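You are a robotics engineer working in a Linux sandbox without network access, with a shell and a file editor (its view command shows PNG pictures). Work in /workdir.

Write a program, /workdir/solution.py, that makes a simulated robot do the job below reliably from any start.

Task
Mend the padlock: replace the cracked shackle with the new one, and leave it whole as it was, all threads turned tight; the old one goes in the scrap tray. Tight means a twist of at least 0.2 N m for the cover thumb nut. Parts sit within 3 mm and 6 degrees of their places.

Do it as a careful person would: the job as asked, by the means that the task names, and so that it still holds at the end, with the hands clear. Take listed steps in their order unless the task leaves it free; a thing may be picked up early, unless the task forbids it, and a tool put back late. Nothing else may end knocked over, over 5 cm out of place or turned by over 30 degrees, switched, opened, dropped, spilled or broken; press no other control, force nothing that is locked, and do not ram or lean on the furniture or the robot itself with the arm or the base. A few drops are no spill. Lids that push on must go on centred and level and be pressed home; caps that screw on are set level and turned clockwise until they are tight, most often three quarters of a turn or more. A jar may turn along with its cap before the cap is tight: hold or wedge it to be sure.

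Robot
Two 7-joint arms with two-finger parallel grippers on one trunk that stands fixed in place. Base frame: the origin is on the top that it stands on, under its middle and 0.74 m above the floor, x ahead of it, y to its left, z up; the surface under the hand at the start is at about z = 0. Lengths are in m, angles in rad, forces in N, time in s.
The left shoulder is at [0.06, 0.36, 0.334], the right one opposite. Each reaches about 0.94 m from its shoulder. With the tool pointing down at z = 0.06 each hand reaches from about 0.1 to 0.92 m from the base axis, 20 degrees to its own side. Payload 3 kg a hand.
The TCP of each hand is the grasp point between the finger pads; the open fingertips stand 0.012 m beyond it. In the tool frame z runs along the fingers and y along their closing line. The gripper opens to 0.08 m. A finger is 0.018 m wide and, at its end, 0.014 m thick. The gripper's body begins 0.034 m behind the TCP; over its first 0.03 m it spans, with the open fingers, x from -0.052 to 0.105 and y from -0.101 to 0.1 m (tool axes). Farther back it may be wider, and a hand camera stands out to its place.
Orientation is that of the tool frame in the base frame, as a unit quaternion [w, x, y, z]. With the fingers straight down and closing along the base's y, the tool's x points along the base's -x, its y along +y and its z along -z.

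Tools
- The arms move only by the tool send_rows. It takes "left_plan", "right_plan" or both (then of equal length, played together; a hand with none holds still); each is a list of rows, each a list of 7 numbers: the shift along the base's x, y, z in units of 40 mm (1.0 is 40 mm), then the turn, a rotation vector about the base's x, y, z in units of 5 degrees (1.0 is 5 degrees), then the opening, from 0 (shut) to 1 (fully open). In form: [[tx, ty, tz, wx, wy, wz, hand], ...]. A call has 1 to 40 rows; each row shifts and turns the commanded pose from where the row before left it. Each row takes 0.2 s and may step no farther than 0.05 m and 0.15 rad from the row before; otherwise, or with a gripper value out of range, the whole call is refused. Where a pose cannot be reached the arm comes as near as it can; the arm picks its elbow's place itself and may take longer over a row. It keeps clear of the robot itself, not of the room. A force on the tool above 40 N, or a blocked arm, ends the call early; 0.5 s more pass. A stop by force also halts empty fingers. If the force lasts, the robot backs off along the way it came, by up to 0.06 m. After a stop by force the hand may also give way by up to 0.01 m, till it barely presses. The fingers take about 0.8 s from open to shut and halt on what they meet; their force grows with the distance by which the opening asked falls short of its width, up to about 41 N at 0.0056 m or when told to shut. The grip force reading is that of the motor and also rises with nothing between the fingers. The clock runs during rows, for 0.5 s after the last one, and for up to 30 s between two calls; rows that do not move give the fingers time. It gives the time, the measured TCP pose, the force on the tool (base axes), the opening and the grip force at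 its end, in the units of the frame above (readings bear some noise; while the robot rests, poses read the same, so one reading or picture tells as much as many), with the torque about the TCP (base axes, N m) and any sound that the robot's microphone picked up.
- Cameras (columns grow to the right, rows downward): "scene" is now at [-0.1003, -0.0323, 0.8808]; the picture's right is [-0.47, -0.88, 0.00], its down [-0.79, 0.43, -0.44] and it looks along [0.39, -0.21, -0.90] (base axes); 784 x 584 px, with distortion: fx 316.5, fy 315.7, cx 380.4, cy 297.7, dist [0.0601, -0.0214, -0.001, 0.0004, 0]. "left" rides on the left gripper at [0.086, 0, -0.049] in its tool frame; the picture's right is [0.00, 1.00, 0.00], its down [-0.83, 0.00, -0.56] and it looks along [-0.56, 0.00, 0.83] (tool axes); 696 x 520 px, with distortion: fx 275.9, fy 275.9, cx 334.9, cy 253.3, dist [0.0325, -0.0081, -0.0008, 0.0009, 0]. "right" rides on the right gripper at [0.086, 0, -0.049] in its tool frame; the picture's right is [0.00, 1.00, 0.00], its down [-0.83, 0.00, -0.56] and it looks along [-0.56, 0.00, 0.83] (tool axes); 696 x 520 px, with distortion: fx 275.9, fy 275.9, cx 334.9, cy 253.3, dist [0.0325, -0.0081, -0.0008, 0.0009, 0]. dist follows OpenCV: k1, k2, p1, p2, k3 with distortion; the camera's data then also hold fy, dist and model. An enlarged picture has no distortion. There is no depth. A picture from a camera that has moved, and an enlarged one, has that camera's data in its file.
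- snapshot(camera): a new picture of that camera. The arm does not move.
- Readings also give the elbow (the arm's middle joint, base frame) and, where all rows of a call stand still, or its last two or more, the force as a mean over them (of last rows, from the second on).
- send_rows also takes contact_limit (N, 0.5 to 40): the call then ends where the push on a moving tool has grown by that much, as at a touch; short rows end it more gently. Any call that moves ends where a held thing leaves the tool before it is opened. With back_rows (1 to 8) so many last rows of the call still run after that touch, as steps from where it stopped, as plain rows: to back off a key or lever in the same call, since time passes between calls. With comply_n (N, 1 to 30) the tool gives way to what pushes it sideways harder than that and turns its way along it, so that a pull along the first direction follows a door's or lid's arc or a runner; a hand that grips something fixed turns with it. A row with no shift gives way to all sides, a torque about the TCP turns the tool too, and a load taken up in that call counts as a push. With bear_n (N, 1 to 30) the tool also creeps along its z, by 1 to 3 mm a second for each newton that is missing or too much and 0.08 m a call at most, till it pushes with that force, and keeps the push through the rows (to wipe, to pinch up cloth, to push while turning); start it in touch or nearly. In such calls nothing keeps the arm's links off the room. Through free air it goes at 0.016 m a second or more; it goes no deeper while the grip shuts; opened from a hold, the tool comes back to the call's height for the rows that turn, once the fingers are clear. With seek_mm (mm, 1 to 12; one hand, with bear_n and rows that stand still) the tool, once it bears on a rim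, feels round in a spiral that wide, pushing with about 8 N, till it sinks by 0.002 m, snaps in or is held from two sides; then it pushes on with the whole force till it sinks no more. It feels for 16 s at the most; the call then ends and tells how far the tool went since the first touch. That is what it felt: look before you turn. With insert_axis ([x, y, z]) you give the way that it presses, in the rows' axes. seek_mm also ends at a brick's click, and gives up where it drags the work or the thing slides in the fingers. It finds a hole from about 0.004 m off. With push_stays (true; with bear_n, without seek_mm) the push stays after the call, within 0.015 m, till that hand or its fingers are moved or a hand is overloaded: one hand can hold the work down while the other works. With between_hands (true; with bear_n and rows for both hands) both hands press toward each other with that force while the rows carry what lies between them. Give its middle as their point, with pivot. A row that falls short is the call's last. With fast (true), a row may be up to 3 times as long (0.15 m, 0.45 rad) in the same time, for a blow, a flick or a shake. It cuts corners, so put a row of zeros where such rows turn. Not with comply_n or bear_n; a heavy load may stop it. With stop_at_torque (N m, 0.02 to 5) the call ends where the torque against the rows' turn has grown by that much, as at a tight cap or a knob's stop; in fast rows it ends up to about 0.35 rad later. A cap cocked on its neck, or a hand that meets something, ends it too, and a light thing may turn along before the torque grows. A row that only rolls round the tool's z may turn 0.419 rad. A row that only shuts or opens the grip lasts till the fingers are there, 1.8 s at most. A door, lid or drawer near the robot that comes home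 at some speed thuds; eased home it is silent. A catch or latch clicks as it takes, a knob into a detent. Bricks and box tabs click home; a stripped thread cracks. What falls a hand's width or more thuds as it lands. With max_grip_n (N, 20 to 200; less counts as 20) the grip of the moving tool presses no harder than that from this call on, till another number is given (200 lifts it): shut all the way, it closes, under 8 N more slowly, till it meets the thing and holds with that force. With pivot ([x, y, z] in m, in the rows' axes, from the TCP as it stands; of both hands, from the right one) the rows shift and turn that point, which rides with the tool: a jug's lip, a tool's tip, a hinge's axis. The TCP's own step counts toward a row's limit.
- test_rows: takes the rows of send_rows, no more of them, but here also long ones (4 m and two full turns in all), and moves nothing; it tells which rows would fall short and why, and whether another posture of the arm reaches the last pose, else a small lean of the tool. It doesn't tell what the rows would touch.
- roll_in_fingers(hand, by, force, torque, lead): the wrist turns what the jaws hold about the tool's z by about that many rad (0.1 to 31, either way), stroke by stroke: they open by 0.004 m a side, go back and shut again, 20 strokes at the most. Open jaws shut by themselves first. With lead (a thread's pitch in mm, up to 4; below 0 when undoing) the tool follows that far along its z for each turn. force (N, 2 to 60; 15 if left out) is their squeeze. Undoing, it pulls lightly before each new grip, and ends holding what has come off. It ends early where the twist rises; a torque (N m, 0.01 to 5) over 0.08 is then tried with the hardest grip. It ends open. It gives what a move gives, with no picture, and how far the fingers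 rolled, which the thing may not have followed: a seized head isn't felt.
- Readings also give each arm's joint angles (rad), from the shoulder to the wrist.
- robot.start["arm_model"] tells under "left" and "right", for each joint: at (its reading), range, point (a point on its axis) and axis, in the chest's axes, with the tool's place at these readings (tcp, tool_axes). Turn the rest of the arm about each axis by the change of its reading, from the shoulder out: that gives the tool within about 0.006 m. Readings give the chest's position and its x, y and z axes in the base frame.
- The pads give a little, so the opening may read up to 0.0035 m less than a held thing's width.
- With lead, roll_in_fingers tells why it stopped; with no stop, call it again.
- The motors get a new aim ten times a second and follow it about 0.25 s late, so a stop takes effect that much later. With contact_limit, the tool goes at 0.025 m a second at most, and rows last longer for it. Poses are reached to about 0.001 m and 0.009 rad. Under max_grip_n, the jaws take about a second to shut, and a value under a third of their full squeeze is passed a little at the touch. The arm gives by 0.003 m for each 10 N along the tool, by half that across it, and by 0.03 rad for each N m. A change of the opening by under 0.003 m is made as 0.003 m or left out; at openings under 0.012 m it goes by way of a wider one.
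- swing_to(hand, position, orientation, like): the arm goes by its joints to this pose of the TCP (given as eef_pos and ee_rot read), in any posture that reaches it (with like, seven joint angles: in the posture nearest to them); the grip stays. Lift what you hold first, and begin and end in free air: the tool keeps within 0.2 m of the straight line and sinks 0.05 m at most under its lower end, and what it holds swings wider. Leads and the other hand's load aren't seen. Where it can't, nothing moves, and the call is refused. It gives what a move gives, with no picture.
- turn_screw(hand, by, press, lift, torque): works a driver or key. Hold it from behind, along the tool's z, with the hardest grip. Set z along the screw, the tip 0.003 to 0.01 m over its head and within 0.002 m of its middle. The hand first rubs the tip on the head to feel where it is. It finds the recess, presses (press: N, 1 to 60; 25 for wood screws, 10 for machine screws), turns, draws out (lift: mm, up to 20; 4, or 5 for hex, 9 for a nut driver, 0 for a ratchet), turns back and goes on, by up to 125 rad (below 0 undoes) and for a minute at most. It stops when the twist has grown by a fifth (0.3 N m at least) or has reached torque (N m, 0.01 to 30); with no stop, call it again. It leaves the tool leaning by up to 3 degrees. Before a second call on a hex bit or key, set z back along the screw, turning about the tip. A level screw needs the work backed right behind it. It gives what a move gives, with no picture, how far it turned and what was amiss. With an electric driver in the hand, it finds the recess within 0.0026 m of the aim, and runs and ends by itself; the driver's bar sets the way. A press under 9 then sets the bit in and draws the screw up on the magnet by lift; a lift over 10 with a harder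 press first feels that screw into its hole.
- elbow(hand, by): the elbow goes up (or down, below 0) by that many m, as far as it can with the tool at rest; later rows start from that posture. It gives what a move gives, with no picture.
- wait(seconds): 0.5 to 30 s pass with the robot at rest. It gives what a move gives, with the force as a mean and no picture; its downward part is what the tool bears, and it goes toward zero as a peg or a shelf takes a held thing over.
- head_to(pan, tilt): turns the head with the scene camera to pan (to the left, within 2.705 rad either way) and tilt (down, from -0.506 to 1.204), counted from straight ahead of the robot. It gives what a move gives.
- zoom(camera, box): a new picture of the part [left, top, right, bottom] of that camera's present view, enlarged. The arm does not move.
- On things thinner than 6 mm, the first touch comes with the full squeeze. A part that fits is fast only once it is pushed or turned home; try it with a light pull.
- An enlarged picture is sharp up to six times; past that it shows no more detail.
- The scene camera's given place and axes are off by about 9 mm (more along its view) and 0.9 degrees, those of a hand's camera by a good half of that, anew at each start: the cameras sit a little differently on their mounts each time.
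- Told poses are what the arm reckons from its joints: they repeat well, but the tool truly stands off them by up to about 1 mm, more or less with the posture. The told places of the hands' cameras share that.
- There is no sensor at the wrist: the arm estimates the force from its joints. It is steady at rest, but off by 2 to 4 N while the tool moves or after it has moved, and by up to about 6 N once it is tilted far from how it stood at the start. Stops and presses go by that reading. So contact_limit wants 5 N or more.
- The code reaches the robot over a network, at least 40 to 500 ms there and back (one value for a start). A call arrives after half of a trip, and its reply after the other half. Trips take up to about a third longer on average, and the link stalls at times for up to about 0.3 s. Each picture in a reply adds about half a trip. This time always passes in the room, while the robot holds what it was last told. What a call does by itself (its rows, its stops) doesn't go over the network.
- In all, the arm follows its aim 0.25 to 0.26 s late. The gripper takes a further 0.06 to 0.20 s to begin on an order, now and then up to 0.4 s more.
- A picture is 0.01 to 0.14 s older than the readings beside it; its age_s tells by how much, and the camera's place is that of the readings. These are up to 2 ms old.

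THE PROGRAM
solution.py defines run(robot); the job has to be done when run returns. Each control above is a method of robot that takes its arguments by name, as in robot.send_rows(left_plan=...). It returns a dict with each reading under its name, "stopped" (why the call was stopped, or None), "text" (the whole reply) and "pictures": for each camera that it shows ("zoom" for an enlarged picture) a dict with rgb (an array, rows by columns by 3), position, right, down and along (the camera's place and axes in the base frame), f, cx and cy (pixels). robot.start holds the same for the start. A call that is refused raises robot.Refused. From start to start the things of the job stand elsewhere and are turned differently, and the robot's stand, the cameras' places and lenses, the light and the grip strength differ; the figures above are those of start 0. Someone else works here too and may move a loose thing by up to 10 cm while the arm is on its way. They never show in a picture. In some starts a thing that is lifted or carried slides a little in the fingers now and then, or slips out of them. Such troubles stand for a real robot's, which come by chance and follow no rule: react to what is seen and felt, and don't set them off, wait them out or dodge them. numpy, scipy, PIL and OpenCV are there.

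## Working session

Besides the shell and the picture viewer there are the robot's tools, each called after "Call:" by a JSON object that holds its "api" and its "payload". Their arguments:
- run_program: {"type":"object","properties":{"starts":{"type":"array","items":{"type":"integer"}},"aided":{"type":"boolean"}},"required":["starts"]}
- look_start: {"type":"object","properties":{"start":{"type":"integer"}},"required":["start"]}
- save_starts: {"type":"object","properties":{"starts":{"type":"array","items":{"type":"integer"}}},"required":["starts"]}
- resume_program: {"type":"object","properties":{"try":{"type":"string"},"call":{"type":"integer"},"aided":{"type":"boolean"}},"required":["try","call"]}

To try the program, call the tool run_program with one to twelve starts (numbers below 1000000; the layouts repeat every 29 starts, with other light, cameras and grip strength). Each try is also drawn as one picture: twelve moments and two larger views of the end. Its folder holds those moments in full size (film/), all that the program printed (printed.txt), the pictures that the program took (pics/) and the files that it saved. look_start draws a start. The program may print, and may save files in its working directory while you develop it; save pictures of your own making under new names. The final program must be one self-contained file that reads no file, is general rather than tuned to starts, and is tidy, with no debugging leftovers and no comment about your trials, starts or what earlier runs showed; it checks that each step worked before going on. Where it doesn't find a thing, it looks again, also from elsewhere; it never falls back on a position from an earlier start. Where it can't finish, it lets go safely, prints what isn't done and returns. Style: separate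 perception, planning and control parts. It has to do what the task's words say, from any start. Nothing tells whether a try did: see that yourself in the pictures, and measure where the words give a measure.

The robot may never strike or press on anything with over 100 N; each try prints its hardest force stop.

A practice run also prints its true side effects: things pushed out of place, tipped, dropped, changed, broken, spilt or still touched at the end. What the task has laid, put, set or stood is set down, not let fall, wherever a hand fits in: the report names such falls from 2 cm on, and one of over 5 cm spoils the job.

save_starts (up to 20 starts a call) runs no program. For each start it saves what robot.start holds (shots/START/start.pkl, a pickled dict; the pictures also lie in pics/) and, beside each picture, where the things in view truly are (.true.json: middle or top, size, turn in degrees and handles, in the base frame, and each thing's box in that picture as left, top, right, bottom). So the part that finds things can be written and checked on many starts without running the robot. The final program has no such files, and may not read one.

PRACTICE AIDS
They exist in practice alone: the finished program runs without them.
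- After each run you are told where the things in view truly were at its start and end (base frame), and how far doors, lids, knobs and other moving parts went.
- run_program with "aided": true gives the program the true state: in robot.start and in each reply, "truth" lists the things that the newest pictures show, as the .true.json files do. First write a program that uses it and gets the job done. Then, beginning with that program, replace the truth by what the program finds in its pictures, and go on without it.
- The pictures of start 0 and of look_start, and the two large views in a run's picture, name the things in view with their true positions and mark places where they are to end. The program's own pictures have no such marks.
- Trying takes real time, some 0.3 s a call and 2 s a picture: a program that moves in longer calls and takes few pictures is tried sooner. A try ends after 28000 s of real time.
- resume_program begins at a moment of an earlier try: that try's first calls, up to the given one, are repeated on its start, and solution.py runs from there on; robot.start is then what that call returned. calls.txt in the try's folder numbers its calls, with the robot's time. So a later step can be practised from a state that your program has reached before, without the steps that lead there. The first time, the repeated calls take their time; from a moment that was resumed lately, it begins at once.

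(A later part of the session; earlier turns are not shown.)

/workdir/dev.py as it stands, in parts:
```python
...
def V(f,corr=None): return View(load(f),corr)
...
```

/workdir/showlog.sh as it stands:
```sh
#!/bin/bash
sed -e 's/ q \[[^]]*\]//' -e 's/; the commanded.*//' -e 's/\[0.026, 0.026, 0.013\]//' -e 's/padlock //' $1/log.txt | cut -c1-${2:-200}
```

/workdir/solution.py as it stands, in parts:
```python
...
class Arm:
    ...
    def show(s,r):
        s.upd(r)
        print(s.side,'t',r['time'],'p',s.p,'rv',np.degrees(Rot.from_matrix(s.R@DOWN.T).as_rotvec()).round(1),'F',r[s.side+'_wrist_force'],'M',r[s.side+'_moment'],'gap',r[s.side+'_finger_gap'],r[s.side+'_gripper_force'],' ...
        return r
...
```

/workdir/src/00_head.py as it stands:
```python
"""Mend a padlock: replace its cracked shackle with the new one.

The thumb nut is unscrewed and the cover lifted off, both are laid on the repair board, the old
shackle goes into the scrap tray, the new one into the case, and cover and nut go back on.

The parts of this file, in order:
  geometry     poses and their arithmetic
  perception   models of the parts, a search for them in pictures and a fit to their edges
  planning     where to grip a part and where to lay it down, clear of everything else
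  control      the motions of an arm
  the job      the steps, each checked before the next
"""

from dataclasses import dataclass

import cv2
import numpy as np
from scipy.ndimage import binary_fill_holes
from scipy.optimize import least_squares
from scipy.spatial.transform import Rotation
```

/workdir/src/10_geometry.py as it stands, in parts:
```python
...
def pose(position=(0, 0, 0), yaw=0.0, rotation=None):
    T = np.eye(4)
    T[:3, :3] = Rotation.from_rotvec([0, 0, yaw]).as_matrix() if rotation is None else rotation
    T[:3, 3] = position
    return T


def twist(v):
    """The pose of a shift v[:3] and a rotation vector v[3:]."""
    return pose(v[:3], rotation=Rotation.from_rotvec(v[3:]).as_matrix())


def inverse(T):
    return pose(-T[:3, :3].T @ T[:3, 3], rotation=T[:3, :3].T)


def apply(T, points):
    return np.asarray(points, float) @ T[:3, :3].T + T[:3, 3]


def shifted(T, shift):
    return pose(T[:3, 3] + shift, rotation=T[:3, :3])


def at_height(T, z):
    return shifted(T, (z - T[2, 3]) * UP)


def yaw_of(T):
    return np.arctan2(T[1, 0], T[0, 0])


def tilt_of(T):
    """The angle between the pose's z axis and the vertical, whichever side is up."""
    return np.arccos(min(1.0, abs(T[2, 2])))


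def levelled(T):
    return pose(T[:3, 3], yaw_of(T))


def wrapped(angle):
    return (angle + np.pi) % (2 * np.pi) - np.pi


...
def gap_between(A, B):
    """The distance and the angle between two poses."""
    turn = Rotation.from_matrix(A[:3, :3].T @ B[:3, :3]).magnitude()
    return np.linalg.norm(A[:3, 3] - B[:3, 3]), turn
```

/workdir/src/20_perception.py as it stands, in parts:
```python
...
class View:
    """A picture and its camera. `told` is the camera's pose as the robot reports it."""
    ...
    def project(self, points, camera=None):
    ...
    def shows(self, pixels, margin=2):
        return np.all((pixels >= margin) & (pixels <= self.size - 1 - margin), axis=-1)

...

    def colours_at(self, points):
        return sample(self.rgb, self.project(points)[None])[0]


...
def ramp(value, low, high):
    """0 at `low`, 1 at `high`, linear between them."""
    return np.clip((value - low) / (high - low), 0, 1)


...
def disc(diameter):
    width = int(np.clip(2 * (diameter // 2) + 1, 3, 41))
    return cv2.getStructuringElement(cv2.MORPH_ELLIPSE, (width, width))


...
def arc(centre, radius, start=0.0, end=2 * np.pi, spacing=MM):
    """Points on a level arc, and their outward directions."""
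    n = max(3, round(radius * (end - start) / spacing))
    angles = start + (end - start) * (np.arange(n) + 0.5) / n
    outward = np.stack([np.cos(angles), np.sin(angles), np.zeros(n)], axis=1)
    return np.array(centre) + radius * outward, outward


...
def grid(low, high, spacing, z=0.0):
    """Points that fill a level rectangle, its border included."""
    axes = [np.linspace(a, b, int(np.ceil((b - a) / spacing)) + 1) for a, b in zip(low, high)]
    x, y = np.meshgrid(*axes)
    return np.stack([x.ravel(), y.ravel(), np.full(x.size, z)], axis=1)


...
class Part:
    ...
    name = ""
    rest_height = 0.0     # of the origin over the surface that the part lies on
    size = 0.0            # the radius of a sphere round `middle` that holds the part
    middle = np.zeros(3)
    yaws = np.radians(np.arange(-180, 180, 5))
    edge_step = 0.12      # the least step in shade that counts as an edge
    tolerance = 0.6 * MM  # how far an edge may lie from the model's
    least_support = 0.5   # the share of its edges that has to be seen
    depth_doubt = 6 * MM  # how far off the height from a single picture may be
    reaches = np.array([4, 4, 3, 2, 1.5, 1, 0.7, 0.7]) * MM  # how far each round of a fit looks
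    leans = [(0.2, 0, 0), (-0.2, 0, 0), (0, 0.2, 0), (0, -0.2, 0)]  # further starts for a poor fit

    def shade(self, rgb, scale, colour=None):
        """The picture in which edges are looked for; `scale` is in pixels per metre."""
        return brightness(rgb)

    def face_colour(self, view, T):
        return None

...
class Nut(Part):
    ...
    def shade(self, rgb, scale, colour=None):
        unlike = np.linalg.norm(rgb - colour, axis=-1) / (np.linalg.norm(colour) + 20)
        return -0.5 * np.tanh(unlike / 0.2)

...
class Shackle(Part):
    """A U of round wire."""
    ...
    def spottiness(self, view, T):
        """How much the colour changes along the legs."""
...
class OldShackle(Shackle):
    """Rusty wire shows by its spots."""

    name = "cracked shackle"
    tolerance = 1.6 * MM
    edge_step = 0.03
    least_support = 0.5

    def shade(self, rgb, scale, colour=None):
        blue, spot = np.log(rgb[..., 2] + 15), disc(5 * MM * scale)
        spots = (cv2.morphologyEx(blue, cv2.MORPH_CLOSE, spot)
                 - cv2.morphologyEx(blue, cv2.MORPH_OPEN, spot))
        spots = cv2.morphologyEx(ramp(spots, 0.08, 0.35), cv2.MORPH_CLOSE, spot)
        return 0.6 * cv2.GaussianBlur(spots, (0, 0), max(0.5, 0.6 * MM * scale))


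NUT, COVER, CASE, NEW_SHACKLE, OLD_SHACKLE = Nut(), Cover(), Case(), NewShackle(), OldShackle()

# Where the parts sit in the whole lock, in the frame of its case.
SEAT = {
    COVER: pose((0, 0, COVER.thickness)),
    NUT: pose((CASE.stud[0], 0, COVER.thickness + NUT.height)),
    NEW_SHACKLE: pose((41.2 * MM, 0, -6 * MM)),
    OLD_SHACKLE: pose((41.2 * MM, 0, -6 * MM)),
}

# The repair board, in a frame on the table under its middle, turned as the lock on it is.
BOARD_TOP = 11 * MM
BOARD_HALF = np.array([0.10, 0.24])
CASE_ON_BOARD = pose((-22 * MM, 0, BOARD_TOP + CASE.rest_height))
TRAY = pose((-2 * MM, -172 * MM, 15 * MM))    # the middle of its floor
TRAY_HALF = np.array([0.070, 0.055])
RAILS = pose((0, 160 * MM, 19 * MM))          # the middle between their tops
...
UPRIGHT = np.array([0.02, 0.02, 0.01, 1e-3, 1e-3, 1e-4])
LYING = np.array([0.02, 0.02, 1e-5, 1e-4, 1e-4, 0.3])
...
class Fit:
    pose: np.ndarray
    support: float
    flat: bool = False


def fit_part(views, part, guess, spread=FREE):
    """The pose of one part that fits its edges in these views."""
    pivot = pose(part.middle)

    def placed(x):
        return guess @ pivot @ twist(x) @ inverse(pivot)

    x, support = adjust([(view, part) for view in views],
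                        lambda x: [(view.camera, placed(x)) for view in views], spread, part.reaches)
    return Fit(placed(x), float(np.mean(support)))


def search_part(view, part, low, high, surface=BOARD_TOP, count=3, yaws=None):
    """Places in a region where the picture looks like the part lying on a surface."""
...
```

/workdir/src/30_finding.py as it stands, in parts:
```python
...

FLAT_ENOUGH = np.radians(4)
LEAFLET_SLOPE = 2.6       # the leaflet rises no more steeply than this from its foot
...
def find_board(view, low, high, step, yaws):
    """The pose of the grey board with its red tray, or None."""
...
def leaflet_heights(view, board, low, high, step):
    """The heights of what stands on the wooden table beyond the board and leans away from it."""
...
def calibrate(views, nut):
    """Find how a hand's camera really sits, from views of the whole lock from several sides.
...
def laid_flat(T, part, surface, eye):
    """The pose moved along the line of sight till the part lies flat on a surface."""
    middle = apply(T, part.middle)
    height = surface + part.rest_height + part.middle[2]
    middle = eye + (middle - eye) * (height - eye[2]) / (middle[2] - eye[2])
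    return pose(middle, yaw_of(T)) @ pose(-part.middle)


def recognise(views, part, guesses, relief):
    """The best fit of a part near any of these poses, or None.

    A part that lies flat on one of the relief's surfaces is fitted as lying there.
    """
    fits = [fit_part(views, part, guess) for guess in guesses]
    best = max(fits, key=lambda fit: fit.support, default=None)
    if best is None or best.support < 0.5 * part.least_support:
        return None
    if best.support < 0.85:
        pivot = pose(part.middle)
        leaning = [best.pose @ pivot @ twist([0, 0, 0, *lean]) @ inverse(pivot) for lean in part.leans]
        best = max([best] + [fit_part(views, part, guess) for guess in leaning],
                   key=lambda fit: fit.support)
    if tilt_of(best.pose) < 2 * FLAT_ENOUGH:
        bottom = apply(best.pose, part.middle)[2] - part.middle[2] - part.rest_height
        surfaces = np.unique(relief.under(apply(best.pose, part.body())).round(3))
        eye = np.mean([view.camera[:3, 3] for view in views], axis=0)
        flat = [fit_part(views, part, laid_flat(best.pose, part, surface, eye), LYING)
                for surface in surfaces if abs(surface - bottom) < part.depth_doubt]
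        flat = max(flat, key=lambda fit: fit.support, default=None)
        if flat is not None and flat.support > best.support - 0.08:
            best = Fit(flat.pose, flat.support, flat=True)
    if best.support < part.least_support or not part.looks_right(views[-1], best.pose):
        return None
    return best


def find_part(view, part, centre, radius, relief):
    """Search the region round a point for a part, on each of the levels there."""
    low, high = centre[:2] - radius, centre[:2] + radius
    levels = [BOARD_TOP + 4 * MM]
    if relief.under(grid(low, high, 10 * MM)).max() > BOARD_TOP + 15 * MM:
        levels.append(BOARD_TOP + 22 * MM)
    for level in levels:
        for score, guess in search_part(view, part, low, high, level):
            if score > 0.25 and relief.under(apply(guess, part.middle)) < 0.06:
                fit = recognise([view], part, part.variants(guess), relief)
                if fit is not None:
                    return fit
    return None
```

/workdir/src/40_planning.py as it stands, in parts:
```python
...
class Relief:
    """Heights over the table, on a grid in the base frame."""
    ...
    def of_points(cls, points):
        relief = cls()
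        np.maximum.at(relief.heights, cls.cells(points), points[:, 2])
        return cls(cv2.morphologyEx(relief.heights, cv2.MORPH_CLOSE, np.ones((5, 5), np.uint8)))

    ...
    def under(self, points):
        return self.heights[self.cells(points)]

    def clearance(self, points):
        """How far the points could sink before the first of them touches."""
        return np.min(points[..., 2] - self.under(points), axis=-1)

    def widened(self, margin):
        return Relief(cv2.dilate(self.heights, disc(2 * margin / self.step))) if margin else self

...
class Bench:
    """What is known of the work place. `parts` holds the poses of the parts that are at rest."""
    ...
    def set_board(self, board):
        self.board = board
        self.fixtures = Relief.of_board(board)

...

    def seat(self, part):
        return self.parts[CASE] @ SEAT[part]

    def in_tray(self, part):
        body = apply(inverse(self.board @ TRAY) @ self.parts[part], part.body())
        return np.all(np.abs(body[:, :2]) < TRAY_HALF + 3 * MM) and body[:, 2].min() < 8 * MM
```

View /workdir/m.png

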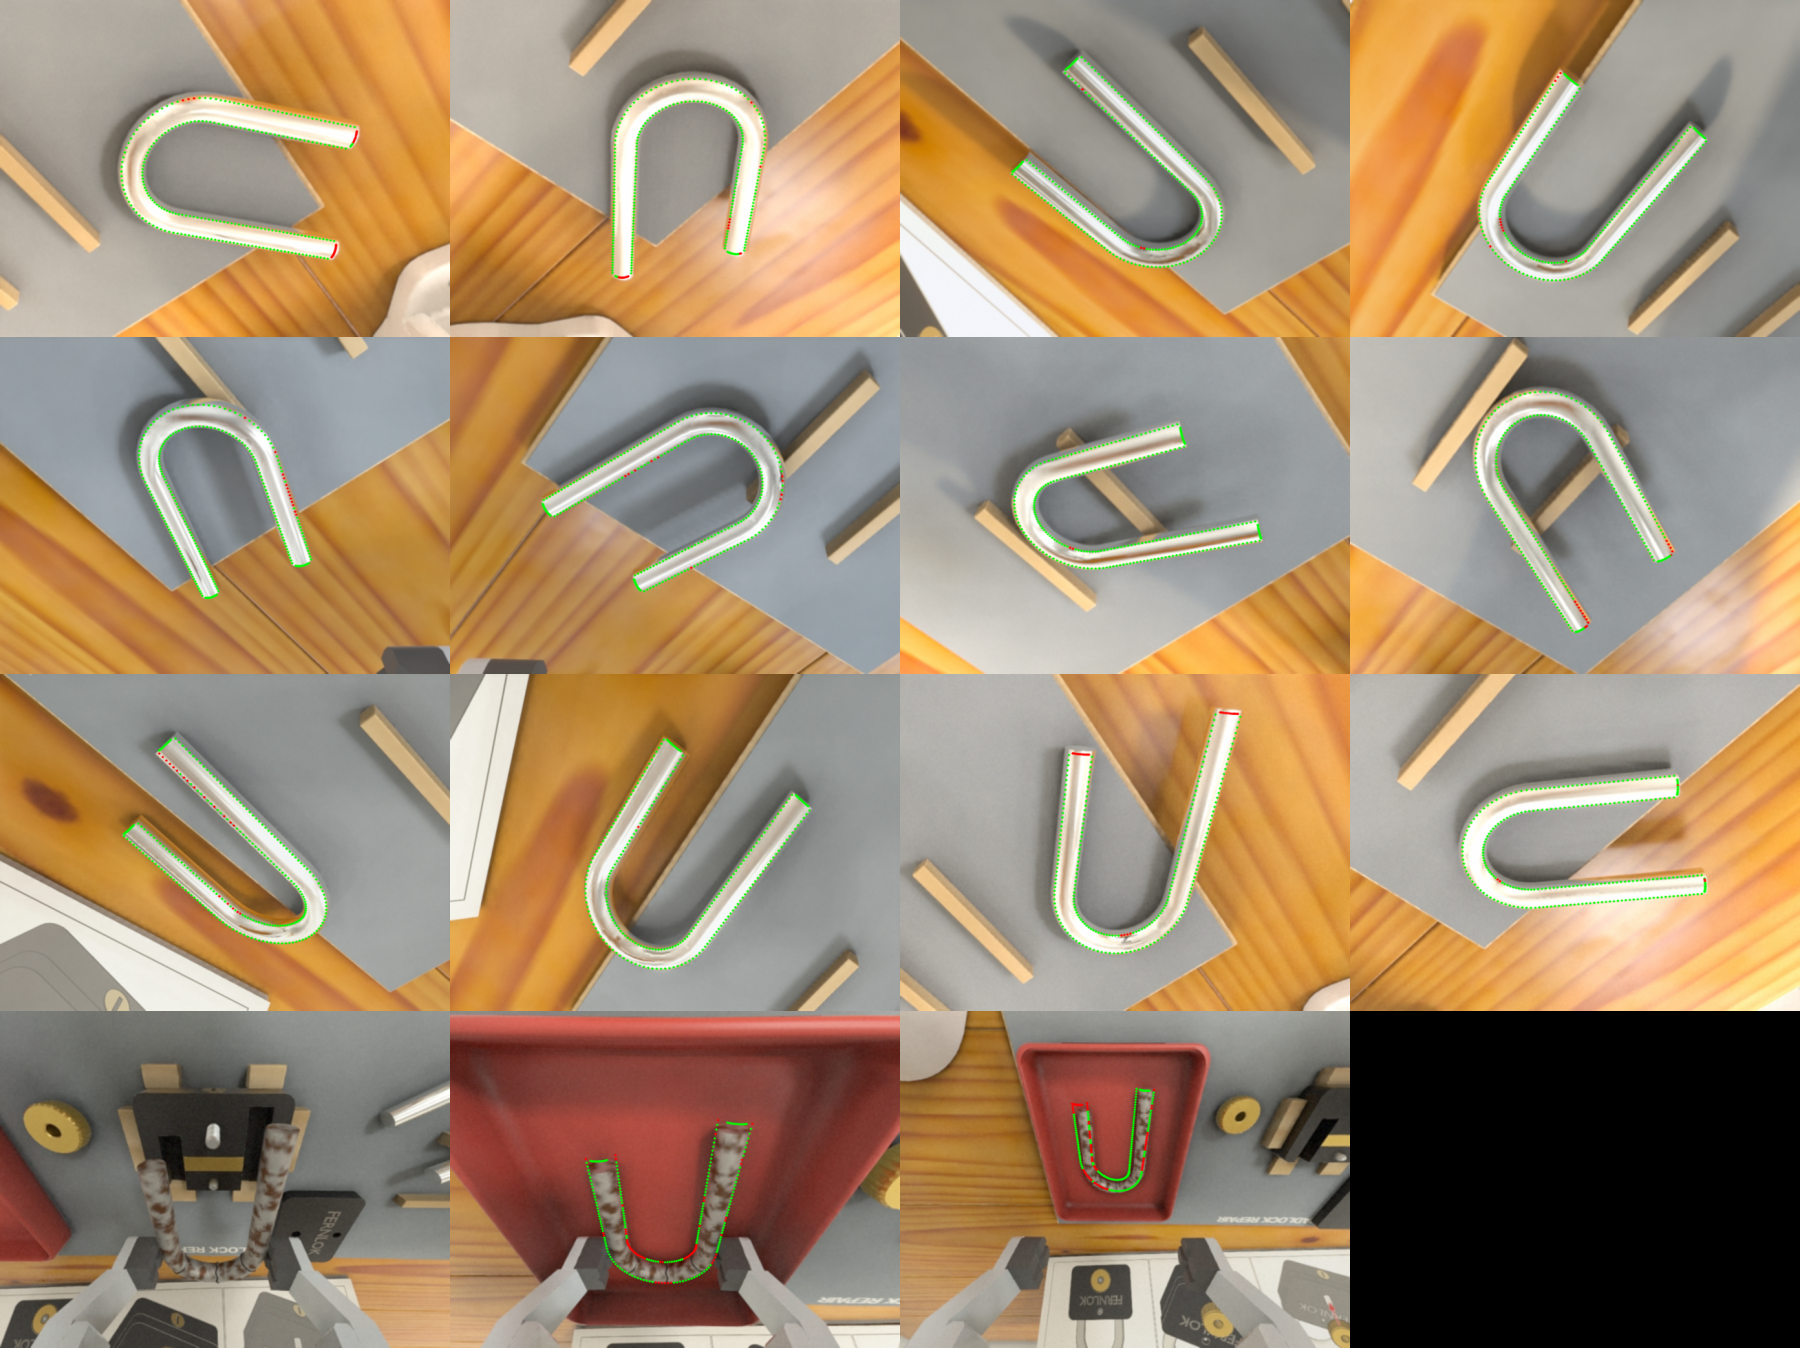

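```bash
cd /workdir && ls runs; for r in 015 016; do sed -n '/^def run/,$p' runs/${r}_start1/solution.py; ./showlog.sh runs/${r}_start1 170 | grep -v TRUTH | sed 's/^left //' | tail -42; done
```

```text
002_start1
004_start1
005_start1
006_start1
007_start1
008_start1
009_start1
010_start1
011_start16
011_start17
011_start19
011_start2
011_start21
011_start26
012_start1
013_start1
014_start1
015_start1
016_start1
017_start1
def run(robot):
    L=Arm(robot,'left'); L.g=0.49
    def T():
        tr(robot.zoom(camera='left',box=[250,150,420,280]),'cover thumb nut','padlock case','padlock repair board')
    L.go([0.147,-0.0297,0.052],yawR(40))
    for i in range(6):
        L.send([[0,0,0,0,0,0,0]],max_grip_n=50)
        r=L.send([[0,0,-0.6/9/40,0,0,-23/5,0]]*9,stop_at_torque=0.2)
        T()
        if r['stopped']: break
        L.send([[0,0,0,0,0,0,0.47]])
        L.send([[0,0,0,0,0,23/5,0.47]]*9)
    for i in range(14):
        r=L.send([[0,0,0,0,0,-3/5,0]]+[[0,0,0,0,0,0,0]]*2)
        if i%2: T()
t 394.5 p [ 0.1469 -0.0307  0.0526] rv [-0.1  0.2 39.9] F [-0.6, 0.4, -0.4] M [0.09, 0.13, 0.0] gap 0.0392 0.0 None []
t 395.5 p [ 0.1468 -0.0305  0.0524] rv [ 0.   0.2 39.9] F [-1.7, 0.9, -0.2] M [0.08, 0.1, -0.08] gap 0.0249 51.1 None []
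t 397.0 p [ 0.1472 -0.0303  0.0522] rv [ 0.1  0.1 19.8] F [-2.0, -0.1, 0.8] M [0.07, -0.01, -0.09] gap 0.0249 50.9 None []
t 398.2 p [ 0.1472 -0.0303  0.0522] rv [ 0.1  0.1 19.8] F [-1.3, -0.4, -0.3] M [0.05, -0.06, -0.07] gap 0.038 0.1 None []
t 400.6 p [ 0.147  -0.0303  0.0521] rv [-0.000e+00 -1.000e-01 -1.326e+02] F [-0.9, 1.0, 0.0] M [-0.02, -0.01, 0.05] gap 0.038 0.1 None []
t 401.8 p [ 0.1472 -0.0304  0.0521] rv [-0.000e+00 -1.000e-01 -1.333e+02] F [0.0, 0.1, 0.3] M [0.04, 0.0, 0.04] gap 0.025 51.3 None []
t 404.1 p [ 0.1482 -0.0299  0.0517] rv [ 0.  -0.1 19.7] F [2.5, 0.6, -0.6] M [0.14, 0.08, -0.14] gap 0.025 51.4 None []
t 405.4 p [ 0.1467 -0.0299  0.0517] rv [ 0.  -0.1 19.8] F [-0.5, 0.5, -0.2] M [0.1, -0.01, -0.05] gap 0.038 0.1 None []
t 407.8 p [ 0.1475 -0.0302  0.0517] rv [-0.00e+00  1.00e-01 -1.33e+02] F [-0.6, 1.0, 0.7] M [0.01, -0.04, -0.09] gap 0.038 0.1 None []
t 409.0 p [ 0.1475 -0.0301  0.0517] rv [-0.000e+00  1.000e-01 -1.331e+02] F [-1.4, 1.4, 0.8] M [-0.01, -0.01, -0.12] gap 0.0249 51.1 None []
t 413.4 p [ 0.1471 -0.0302  0.0511] rv [-0.1  0.1 19.7] F [-0.5, -1.2, 1.0] M [0.35, -0.06, 0.0] gap 0.0249 51.1 stopped in row 9 (left hand): the torque grew by the
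t 414.8 p [ 0.1471 -0.0302  0.0511] rv [-0.1  0.1 19.8] F [-0.5, -1.0, 0.7] M [0.34, -0.04, 0.02] gap 0.0249 51.2 None []
t 415.6 p [ 0.1471 -0.0302  0.0511] rv [-0.1  0.1 19.8] F [-0.5, -0.9, 0.9] M [0.34, -0.04, 0.03] gap 0.0249 50.9 None []
t 416.6 p [ 0.1471 -0.0302  0.0511] rv [-0.1  0.1 19.8] F [-0.6, -0.9, 1.0] M [0.34, -0.04, 0.03] gap 0.0249 51.2 None []
t 417.4 p [ 0.1471 -0.0302  0.0511] rv [-0.1  0.1 19.8] F [-0.6, -1.2, 0.7] M [0.36, -0.06, 0.03] gap 0.0249 51.0 None []
t 418.4 p [ 0.1471 -0.0302  0.0511] rv [-0.1  0.1 19.8] F [-0.6, -1.0, 0.8] M [0.34, -0.05, 0.03] gap 0.0249 50.7 None []
t 419.2 p [ 0.1471 -0.0302  0.0511] rv [-0.1  0.1 19.8] F [-0.6, -1.1, 0.6] M [0.36, -0.05, 0.03] gap 0.0249 50.7 None []
t 420.2 p [ 0.1471 -0.0302  0.0511] rv [-0.1  0.1 19.8] F [-0.5, -1.2, 0.7] M [0.35, -0.04, 0.02] gap 0.0249 50.6 None []
t 421.0 p [ 0.1471 -0.0302  0.0511] rv [-0.1  0.1 19.8] F [-0.6, -1.1, 0.8] M [0.34, -0.05, 0.03] gap 0.0249 51.2 None []
t 421.9 p [ 0.1471 -0.0302  0.0511] rv [-0.1  0.1 19.8] F [-0.8, -1.0, 1.0] M [0.35, -0.06, 0.02] gap 0.0249 50.7 None []
t 422.8 p [ 0.1471 -0.0302  0.0511] rv [-0.1  0.1 19.8] F [-0.5, -1.1, 0.7] M [0.35, -0.04, 0.03] gap 0.0249 51.0 None []
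t 423.7 p [ 0.1471 -0.0302  0.0511] rv [-0.1  0.1 19.8] F [-0.6, -1.1, 0.7] M [0.35, -0.04, 0.02] gap 0.0249 50.7 None []
t 424.5 p [ 0.1471 -0.0302  0.0511] rv [-0.1  0.1 19.8] F [-0.6, -1.0, 0.7] M [0.34, -0.05, 0.02] gap 0.0249 51.4 None []
t 425.5 p [ 0.1471 -0.0302  0.0511] rv [-0.1  0.1 19.8] F [-0.8, -0.8, 0.9] M [0.33, -0.06, 0.03] gap 0.0249 51.0 None []
t 426.3 p [ 0.1471 -0.0302  0.0511] rv [-0.1  0.1 19.8] F [-0.6, -1.1, 0.6] M [0.35, -0.06, 0.03] gap 0.0249 50.6 None []
def run(robot):
    L=Arm(robot,'left'); L.g=0.49
    def T():
        tr(robot.zoom(camera='left',box=[250,150,420,280]),'cover thumb nut','padlock repair board')
    L.send([[0,0,0,0,0,23/5,0.47]]*13)
    L.go([0.147,-0.0297,0.052],yawR(-15))
    for i in range(6):
        L.send([[0,0,0,0,0,0,0]],max_grip_n=50)
        r=L.send([[0,0,-0.6/9/40,0,0,-23/5,0]]*9,stop_at_torque=0.2)
        T()
        if r['stopped']: break
        L.send([[0,0,0,0,0,0,0.47]])
        L.send([[0,0,0,0,0,23/5,0.47]]*9)
    for i in range(14):
        r=L.send([[0,0,0,0,0,-3/5,0]]+[[0,0,0,0,0,0,0]]*2)
        if i%2: T()
t 396.9 p [ 0.1472 -0.0299  0.0509] rv [ -0.5  -0.5 -15.1] F [-0.8, -0.8, 0.3] M [0.18, -0.03, 0.01] gap 0.0392 0.1 None []
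t 397.7 p [ 0.1472 -0.0301  0.052 ] rv [  0.   -0.5 -15.4] F [-1.4, 0.1, 0.4] M [0.0, -0.08, -0.14] gap 0.0392 0.0 None []
t 398.7 p [ 0.1463 -0.0297  0.0519] rv [  0.   -0.5 -15.4] F [-3.3, 0.5, 0.7] M [0.16, 0.01, -0.14] gap 0.0248 51.6 None []
t 402.7 p [ 0.1472 -0.0298  0.0512] rv [1.000e-01 4.000e-01 1.373e+02] F [0.5, 1.4, 2.9] M [-0.01, 0.14, -0.09] gap 0.0248 50.7 None []
t 403.9 p [ 0.1471 -0.0299  0.0512] rv [  0.4   0.  137.5] F [0.1, 1.0, 1.5] M [0.0, 0.18, -0.09] gap 0.0377 0.1 None []
t 406.4 p [ 0.1472 -0.0297  0.0515] rv [  0.    0.  -15.2] F [-0.8, 0.7, 0.8] M [0.08, 0.11, -0.1] gap 0.0377 0.1 None []
t 407.6 p [ 0.1472 -0.0298  0.0514] rv [  0.    0.  -15.3] F [-1.0, 0.0, 0.9] M [0.08, 0.11, -0.1] gap 0.0249 50.1 None []
t 410.4 p [ 0.1467 -0.0293  0.0506] rv [  0.4   0.  137.1] F [0.0, 3.6, 1.5] M [0.2, -0.09, -0.09] gap 0.0249 50.7 None []
t 411.6 p [ 0.1466 -0.0302  0.0506] rv [  0.4   0.  137.5] F [0.1, -0.6, 0.6] M [0.17, 0.03, -0.02] gap 0.038 0.0 None []
t 414.0 p [ 0.1472 -0.0298  0.05  ] rv [  0.2  -0.3 -14.9] F [-0.7, -0.1, -0.9] M [0.05, 0.09, -0.12] gap 0.038 0.0 None []
t 415.2 p [ 0.1471 -0.0298  0.05  ] rv [  0.1  -0.5 -15.4] F [-0.5, -0.6, -0.9] M [0.05, 0.14, -0.09] gap 0.0249 51.2 None []
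t 418.0 p [ 0.1466 -0.0294  0.0494] rv [1.000e-01 3.000e-01 1.372e+02] F [-0.3, 3.3, 2.4] M [0.19, 0.09, -0.1] gap 0.0249 51.4 None []
t 419.6 p [ 0.1466 -0.0294  0.0493] rv [1.000e-01 3.000e-01 1.371e+02] F [0.6, -0.2, 0.7] M [0.17, 0.13, 0.0] gap 0.038 0.1 None []
t 422.0 p [ 0.1465 -0.0298  0.0493] rv [  0.3   0.1 -15.1] F [-1.0, -0.3, -0.1] M [0.24, 0.01, -0.15] gap 0.038 0.1 None []
t 423.1 p [ 0.1467 -0.0297  0.0494] rv [  0.3   0.1 -15.3] F [-0.8, 0.0, 0.1] M [0.2, -0.04, -0.07] gap 0.0249 50.9 None []
t 426.2 p [ 0.1471 -0.0298  0.0487] rv [  0.    0.  137.3] F [0.0, -1.1, 1.9] M [0.29, -0.03, -0.18] gap 0.0249 51.2 None []
t 427.4 p [ 0.1471 -0.0298  0.0486] rv [  0.    0.  137.3] F [-0.3, -0.3, 0.8] M [0.05, -0.07, -0.14] gap 0.038 0.1 None []
t 429.8 p [ 0.1471 -0.0297  0.0492] rv [  0.2  -0.2 -14.8] F [0.5, -0.6, 2.3] M [0.13, 0.26, -0.17] gap 0.038 0.0 None []
t 431.0 p [ 0.1471 -0.0298  0.0482] rv [  0.2  -0.2 -15.7] F [0.4, -0.8, 1.6] M [0.21, 0.13, -0.1] gap 0.025 51.4 None []
t 432.1 p [ 0.1472 -0.03    0.0481] rv [  0.   -0.4 -45.1] F [-0.3, -0.8, 0.2] M [0.04, 0.03, 0.01] gap 0.0246 51.2 stopped in row 3 (left hand): the torque grew by 
t 433.5 p [ 0.1472 -0.03    0.0481] rv [  0.1  -0.4 -48.1] F [-0.1, -0.4, 0.8] M [0.15, 0.04, -0.04] gap 0.0245 51.3 None []
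t 434.7 p [ 0.1472 -0.03    0.048 ] rv [  0.   -0.5 -51. ] F [0.1, 0.2, 2.0] M [0.08, -0.08, 0.08] gap 0.0245 51.1 None []
t 436.0 p [ 0.1474 -0.0299  0.048 ] rv [  0.   -0.5 -53.7] F [0.5, 0.4, 2.9] M [0.17, -0.01, 0.03] gap 0.0245 50.5 None []
t 437.2 p [ 0.1474 -0.0298  0.048 ] rv [  0.   -0.5 -56.8] F [-0.6, 0.5, 2.9] M [-0.01, 0.17, 0.2] gap 0.0245 50.7 None []
t 438.6 p [ 0.1473 -0.0297  0.048 ] rv [  0.   -0.5 -59.7] F [-0.9, 0.7, 2.0] M [0.01, 0.03, 0.18] gap 0.0245 51.0 None []
t 439.8 p [ 0.1473 -0.0298  0.048 ] rv [ -0.1  -0.4 -63. ] F [-0.3, 0.2, 1.9] M [0.12, 0.15, 0.24] gap 0.0245 51.1 None []
t 441.1 p [ 0.1474 -0.0298  0.048 ] rv [  0.   -0.2 -65.8] F [0.4, 0.0, 1.5] M [0.04, 0.13, 0.3] gap 0.0245 50.9 None []
t 442.3 p [ 0.1474 -0.0299  0.048 ] rv [  0.   -0.2 -68.6] F [0.2, -0.2, 1.2] M [0.06, 0.14, 0.17] gap 0.0245 50.9 None []
t 443.7 p [ 0.1474 -0.0299  0.048 ] rv [  0.   -0.2 -71.8] F [0.4, 0.4, 0.7] M [0.05, 0.17, 0.31] gap 0.0245 50.8 None []
t 444.9 p [ 0.1474 -0.0299  0.048 ] rv [ -0.1  -0.5 -74.5] F [-0.2, 0.3, 0.8] M [0.01, 0.03, 0.4] gap 0.0246 51.2 None []
t 446.3 p [ 0.1474 -0.03    0.048 ] rv [ -0.1  -0.4 -77.2] F [-1.4, -0.6, 1.4] M [0.09, 0.11, 0.36] gap 0.0246 51.0 None []
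t 447.5 p [ 0.1475 -0.03    0.048 ] rv [ -0.2  -0.4 -80.4] F [-1.4, 0.2, 1.1] M [-0.02, 0.0, 0.41] gap 0.0246 51.6 None []
t 448.8 p [ 0.1475 -0.0301  0.048 ] rv [  0.1  -0.1 -83.4] F [-1.9, 0.0, 1.0] M [0.23, -0.03, 0.43] gap 0.0248 50.6 None []
t 450.0 p [ 0.1475 -0.0301  0.048 ] rv [  0.1  -0.1 -86.6] F [-1.3, 0.1, 1.0] M [0.09, 0.06, 0.25] gap 0.0248 50.7 None []
```

```bash
cd /workdir && python3 - <<'E'
p='/workdir/src/20_perception.py'; s=open(p).read()
s=s.replace('''    depth_doubt = 6 * MM  # how far off the height from a single picture may be
''','''    flat_bonus = 0.04     # the support that a fit may lose by being laid flat
''')
s=s.replace('''    def shade(self, rgb, scale, colour=None):
        return np.log(cv2.morphologyEx(rgb[..., 2], cv2.MORPH_CLOSE, disc(5 * MM * scale)) + 40)
''','''    def shade(self, rgb, scale, colour=None):
        return np.log(cv2.morphologyEx(rgb[..., 2], cv2.MORPH_CLOSE, disc(5 * MM * scale)) + 40)

    def looks_right(self, view, T):
        return self.spottiness(view, T) < 0.09
''')
s=s.replace('''    edge_step = 0.03
    least_support = 0.5
''','''    edge_step = 0.03
    least_support = 0.45
    flat_bonus = 0.25
''')
s=s.replace('''max(0.5, 0.6 * MM * scale))
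''','''max(0.5, 0.6 * MM * scale))

    def looks_right(self, view, T):
        return self.spottiness(view, T) > 0.04
''')
s=s.replace('''    support: float
    flat: bool = False
''','''    support: float
    views: list
    flat: bool = False
''')
s=s.replace("return Fit(placed(x), float(np.mean(support)))","return Fit(placed(x), min(support), views)")
s=s.replace('''    def colours_at(self, points):''','''    def box_round(self, point, radius):
        """The part of the picture that shows a level circle, in the picture's proportions."""
        rim = arc(point, radius, spacing=radius / 4)[0]
        pixels = np.clip(self.project(np.concatenate([rim, rim + 8 * MM * UP])), 0, self.size)
        low, high = pixels.min(axis=0), pixels.max(axis=0)
        extent = np.clip(np.max((high - low) / self.size), 1 / 6, 1) * self.size
        corner = np.clip((low + high - extent) / 2, 0, self.size - extent)
        return [int(v) for v in (*corner, *(corner + extent))]

    def colours_at(self, points):''')
s=s.replace('''BOARD_TOP = 11 * MM''','''BOARD_TOP = 11 * MM''')
s=s.replace('''    OLD_SHACKLE: pose((41.2 * MM, 0, -6 * MM)),
}
''','''    OLD_SHACKLE: pose((41.2 * MM, 0, -6 * MM)),
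}
THREAD_LENGTH, THREAD_PITCH = 6 * MM, 1 * MM    # a loose nut rests that far over its seat
''')
open(p,'w').write(s)

p='/workdir/src/30_finding.py'; s=open(p).read()
a=s.index("def recognise("); b=s.index("def find_part(")
s=s[:a]+'''def best_of(fits):
    return max(fits, key=lambda fit: fit.support, default=None)


def fit_leaning(views, part, guesses):
    """The best free fit from any of these poses; a poor one is begun again with other tilts."""
    best = best_of([fit_part(views, part, guess) for guess in guesses])
    if 0.4 * part.least_support < best.support < 0.8:
        pivot = pose(part.middle)
        starts = [best.pose @ pivot @ twist([0, 0, 0, *lean]) @ inverse(pivot) for lean in part.leans]
        best = best_of([best] + [fit_part(views, part, start) for start in starts])
    return best


def recognise(views, part, guesses, relief):
    """The fit of a part near any of these poses, or None.

    A part that lies flat on one of the relief's surfaces is fitted as lying there.
    """
    best = fit_leaning(views, part, guesses)
    if best.support < 0.4 * part.least_support:
        return None
    bottom = apply(best.pose, part.middle)[2] - part.middle[2] - part.rest_height
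    surfaces = np.unique(relief.under(apply(best.pose, part.body())).round(3))
    eye = np.mean([view.camera[:3, 3] for view in views], axis=0)
    flat = best_of([fit_part(views, part, laid_flat(best.pose, part, surface, eye), LYING)
                    for surface in surfaces if abs(surface - bottom) < 9 * MM])
    if flat is not None:
        alike = tilt_of(best.pose) < FLAT_ENOUGH and gap_between(flat.pose, best.pose)[0] < 4 * MM
        if flat.support > best.support - (0.25 if alike else part.flat_bonus):
            best = Fit(flat.pose, flat.support, views, flat=True)
    if best.support < part.least_support or not part.looks_right(views[-1], best.pose):
        return None
    return best


'''+s[b:]
s=s.replace("FLAT_ENOUGH = np.radians(4)","FLAT_ENOUGH = np.radians(3)")
open(p,'w').write(s)

p='/workdir/src/40_planning.py'; s=open(p).read()
a=s.index("    def seat(self, part):")
s=s[:a]+'''    def seat(self, part):
        return self.parts[CASE] @ SEAT[part]

    def seated(self, part):
        """Whether the part sits in its place in the lock; the nut may be anywhere on its stud."""
        if part not in self.parts:
            return False
        T = inverse(self.seat(part)) @ self.parts[part]
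        if part is NUT:
            return np.linalg.norm(T[:2, 3]) < 3 * MM and -2 * MM < T[2, 3] < THREAD_LENGTH + 2 * MM
        distance, angle = gap_between(T, np.eye(4))
        return distance < 2.2 * MM and angle < np.radians(3.5)

    def move_lock(self, case):
        """Take note of where the case now lies, with what is seated in it."""
        change = case @ inverse(self.parts[CASE])
        for part in [CASE] + [part for part in SEAT if self.seated(part)]:
            self.parts[part] = change @ self.parts[part]

    def in_tray(self, part):
        body = apply(inverse(self.board @ TRAY) @ self.parts[part], part.body())
        return np.all(np.abs(body[:, :2]) < TRAY_HALF + 2 * MM)

    def reserved(self):
        """The room that the work on the lock and at the tray needs."""
        seat = self.seat(NEW_SHACKLE)
        fingers = grid((-12 * MM, -48 * MM), (12 * MM, 48 * MM), 4 * MM)
        tray = apply(self.board @ TRAY, grid(-TRAY_HALF, TRAY_HALF, 4 * MM))
        points = [apply(seat, fingers), apply(seat, NEW_SHACKLE.body()), tray,
                  apply(self.parts[CASE], CASE.body())]
        return Relief.of_points(np.concatenate(points))

    def laid_aside(self, part):
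        """Whether the part lies level and out of the way."""
        T = self.parts[part]
        return tilt_of(T) < FLAT_ENOUGH and not self.reserved().under(apply(T, part.body())).any()

    def let_fall(self, part, T):
        """Take note that a part has come down from this pose."""
        T = levelled(T)
        self.parts[part] = shifted(T, -self.surfaces(part).clearance(apply(T, part.body())) * UP)


# ---------------------------------------------------------------------------------------------
# Planning: grips, places and routes
#
# A hand's frame lies at its TCP with z up, y along the closing line and the camera towards -x.
# ---------------------------------------------------------------------------------------------

WIDEST = 80 * MM
FINGER_TIP = 12 * MM      # beyond the TCP
HOVER = 45 * MM           # an empty hand takes its last look this far over its grip
HEADROOM = 6 * MM         # between what moves and what it passes over
LOWEST_EMPTY = 70 * MM    # an empty hand travels at least this high
HIGHEST = 0.32


def hand_body(gap, opening):
    """Points on the underside of a hand whose fingers move between two gaps."""
    finger = np.concatenate([
        grid((-9 * MM, gap / 2), (9 * MM, opening / 2 + 14 * MM), 3 * MM, -FINGER_TIP),
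        grid((-11 * MM, opening / 2), (11 * MM, opening / 2 + 24 * MM), 4 * MM, 4 * MM),
        grid((-11 * MM, opening / 2), (11 * MM, opening / 2 + 36 * MM), 6 * MM, 16 * MM)])
    palm = grid((-0.052, -0.101), (0.052, 0.101), 13 * MM, 34 * MM)
    camera = grid((-0.105, -0.05), (-0.052, 0.05), 13 * MM, 34 * MM)
    return np.concatenate([finger, finger * [1, -1, 1], palm, camera])


def raised_clear(hand, body, obstacles, least=0.0):
    """The pose lifted till the body has headroom, and by `least` in any case."""
    return shifted(hand, max(least, HEADROOM - obstacles.clearance(apply(hand, body))) * UP)


class Wrist:
    """How far an arm can turn a hand that points down."""

    def __init__(self, model):
        self.shoulder = np.array(model["point"][0][:2])
        self.sense = np.sign(model["axis"][-1][2] / -model["tool_axes"][2][2])
        self.limits = np.array(model["range"][-1]) + np.radians([22, -14])

    def yaws(self, T):
        """The least and the greatest yaw at this place."""
        x, y = T[:2, 3] - self.shoulder
        return np.sort(np.arctan2(y, x) + self.sense * self.limits)

    def yaw(self, T):
        """The pose's yaw, counted on beyond half a turn as the wrist does."""
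        middle = self.yaws(T).mean()
        return middle + wrapped(yaw_of(T) - middle)

    def allows(self, T):
        least, greatest = self.yaws(T)
        return least - 1e-6 <= self.yaw(T) <= greatest + 1e-6

    def turn(self, start, goal):
        return self.yaw(goal) - self.yaw(start)


@dataclass
class Hold:
    """A way to pinch a part, in the part's frame."""

    point: tuple          # between the fingers
    yaw: float            # of the hand
    width: float
    span: float           # between the two places that the finger tips have to reach below,
    depths: tuple         # and how far at least and at most
    cost: float = 0.0


def shackle_holds():
    wire, bow, depths = Shackle.wire, Shackle.bow, (1.5 * MM, 3.5 * MM)
    holds = []
    for flip, extra in ((0, 0), (np.pi, 0.4)):
        holds += [Hold((x * MM, 0, 0), flip, 2 * (bow + wire), 2 * bow, depths, cost + extra)
                  for x, cost in ((-1, 0), (-13, 1.0), (-26, 1.4))]
        holds += [Hold((x * MM, y, 0), flip, 2 * wire, 0, depths, 2.0 + extra)
                  for x in (-13, -32) for y in (bow, -bow)]
        holds += [Hold((bow * np.cos(a), bow * np.sin(a), 0), flip + a + np.pi / 2, 2 * wire, 0,
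                       depths, 2.5 + extra) for a in np.radians([-50, 0, 50])]
    return holds


NUT_HOLD = Hold((0, 0, 0), 0, 2 * NUT.radius, 2 * NUT.radius, (6 * MM, 9.5 * MM))
HOLDS = {
    NUT: [replace(NUT_HOLD, yaw=yaw) for yaw in np.radians(np.arange(0, 360, 15))],
    COVER: [Hold((0, y * MM, 0), yaw, 2 * COVER.half_x, 2 * COVER.half_x, (3.5 * MM, 6 * MM), cost)
            for yaw in (np.pi / 2, -np.pi / 2) for y, cost in ((0, 0), (12, 1), (-12, 1))],
    NEW_SHACKLE: shackle_holds(),
    OLD_SHACKLE: shackle_holds(),
}


@dataclass
class Grip:
    hold: Hold
    hand: np.ndarray
    opening: float
    slack: float          # how much higher the hand may stay
    cost: float

    @property
    def hover(self):
        return at_height(self.hand, max(self.hand[2, 3] + HOVER, LOWEST_EMPTY))


def plan_grip(hold, T, obstacles):
    """The hand's pose for a hold on a part at T, or None where the fingers have no room."""
    pinch = T @ pose(hold.point, hold.yaw)
    across = pinch[:3, 1]
    lowest = pinch[2, 3] - abs(across[2]) * hold.span / 2
    shallow, deep = hold.depths
    hand = pose([*pinch[:2, 3], lowest + FINGER_TIP - deep], np.arctan2(-across[0], across[1]))
    for play, extra in ((7 * MM, 0), (4 * MM, 0.3)):
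        opening = hold.width + 2 * play
        lift = max(0, 1 * MM - obstacles.clearance(apply(hand, hand_body(hold.width, opening))))
        if lift <= deep - shallow:
            return Grip(hold, shifted(hand, lift * UP), opening, deep - shallow - lift,
                        hold.cost + extra + 0.1 * lift / MM)
    return None


def plan_grips(part, T, obstacles, hand, wrist):
    """The grips on a part at T, the best first."""
    grips = [plan_grip(hold, T, obstacles) for hold in HOLDS[part]]
    grips = [grip for grip in grips if grip is not None and wrist.allows(grip.hand)]
    return sorted(grips, key=lambda grip: grip.cost + 0.05 * abs(wrist.turn(hand, grip.hand)))


@dataclass
class Load:
    """A part between the fingers; its poses are in the hand's frame."""

    part: Part
    held: np.ndarray
    width: float
    seen: Fit = None      # as it last showed in the camera, which tells whether it slides

    def points(self):
        return apply(self.held, self.part.body())

    def hand_for(self, target):
        """The upright hand that brings the part down on the surface under this level pose."""
        turn = pose(yaw=yaw_of(target) - yaw_of(self.held))
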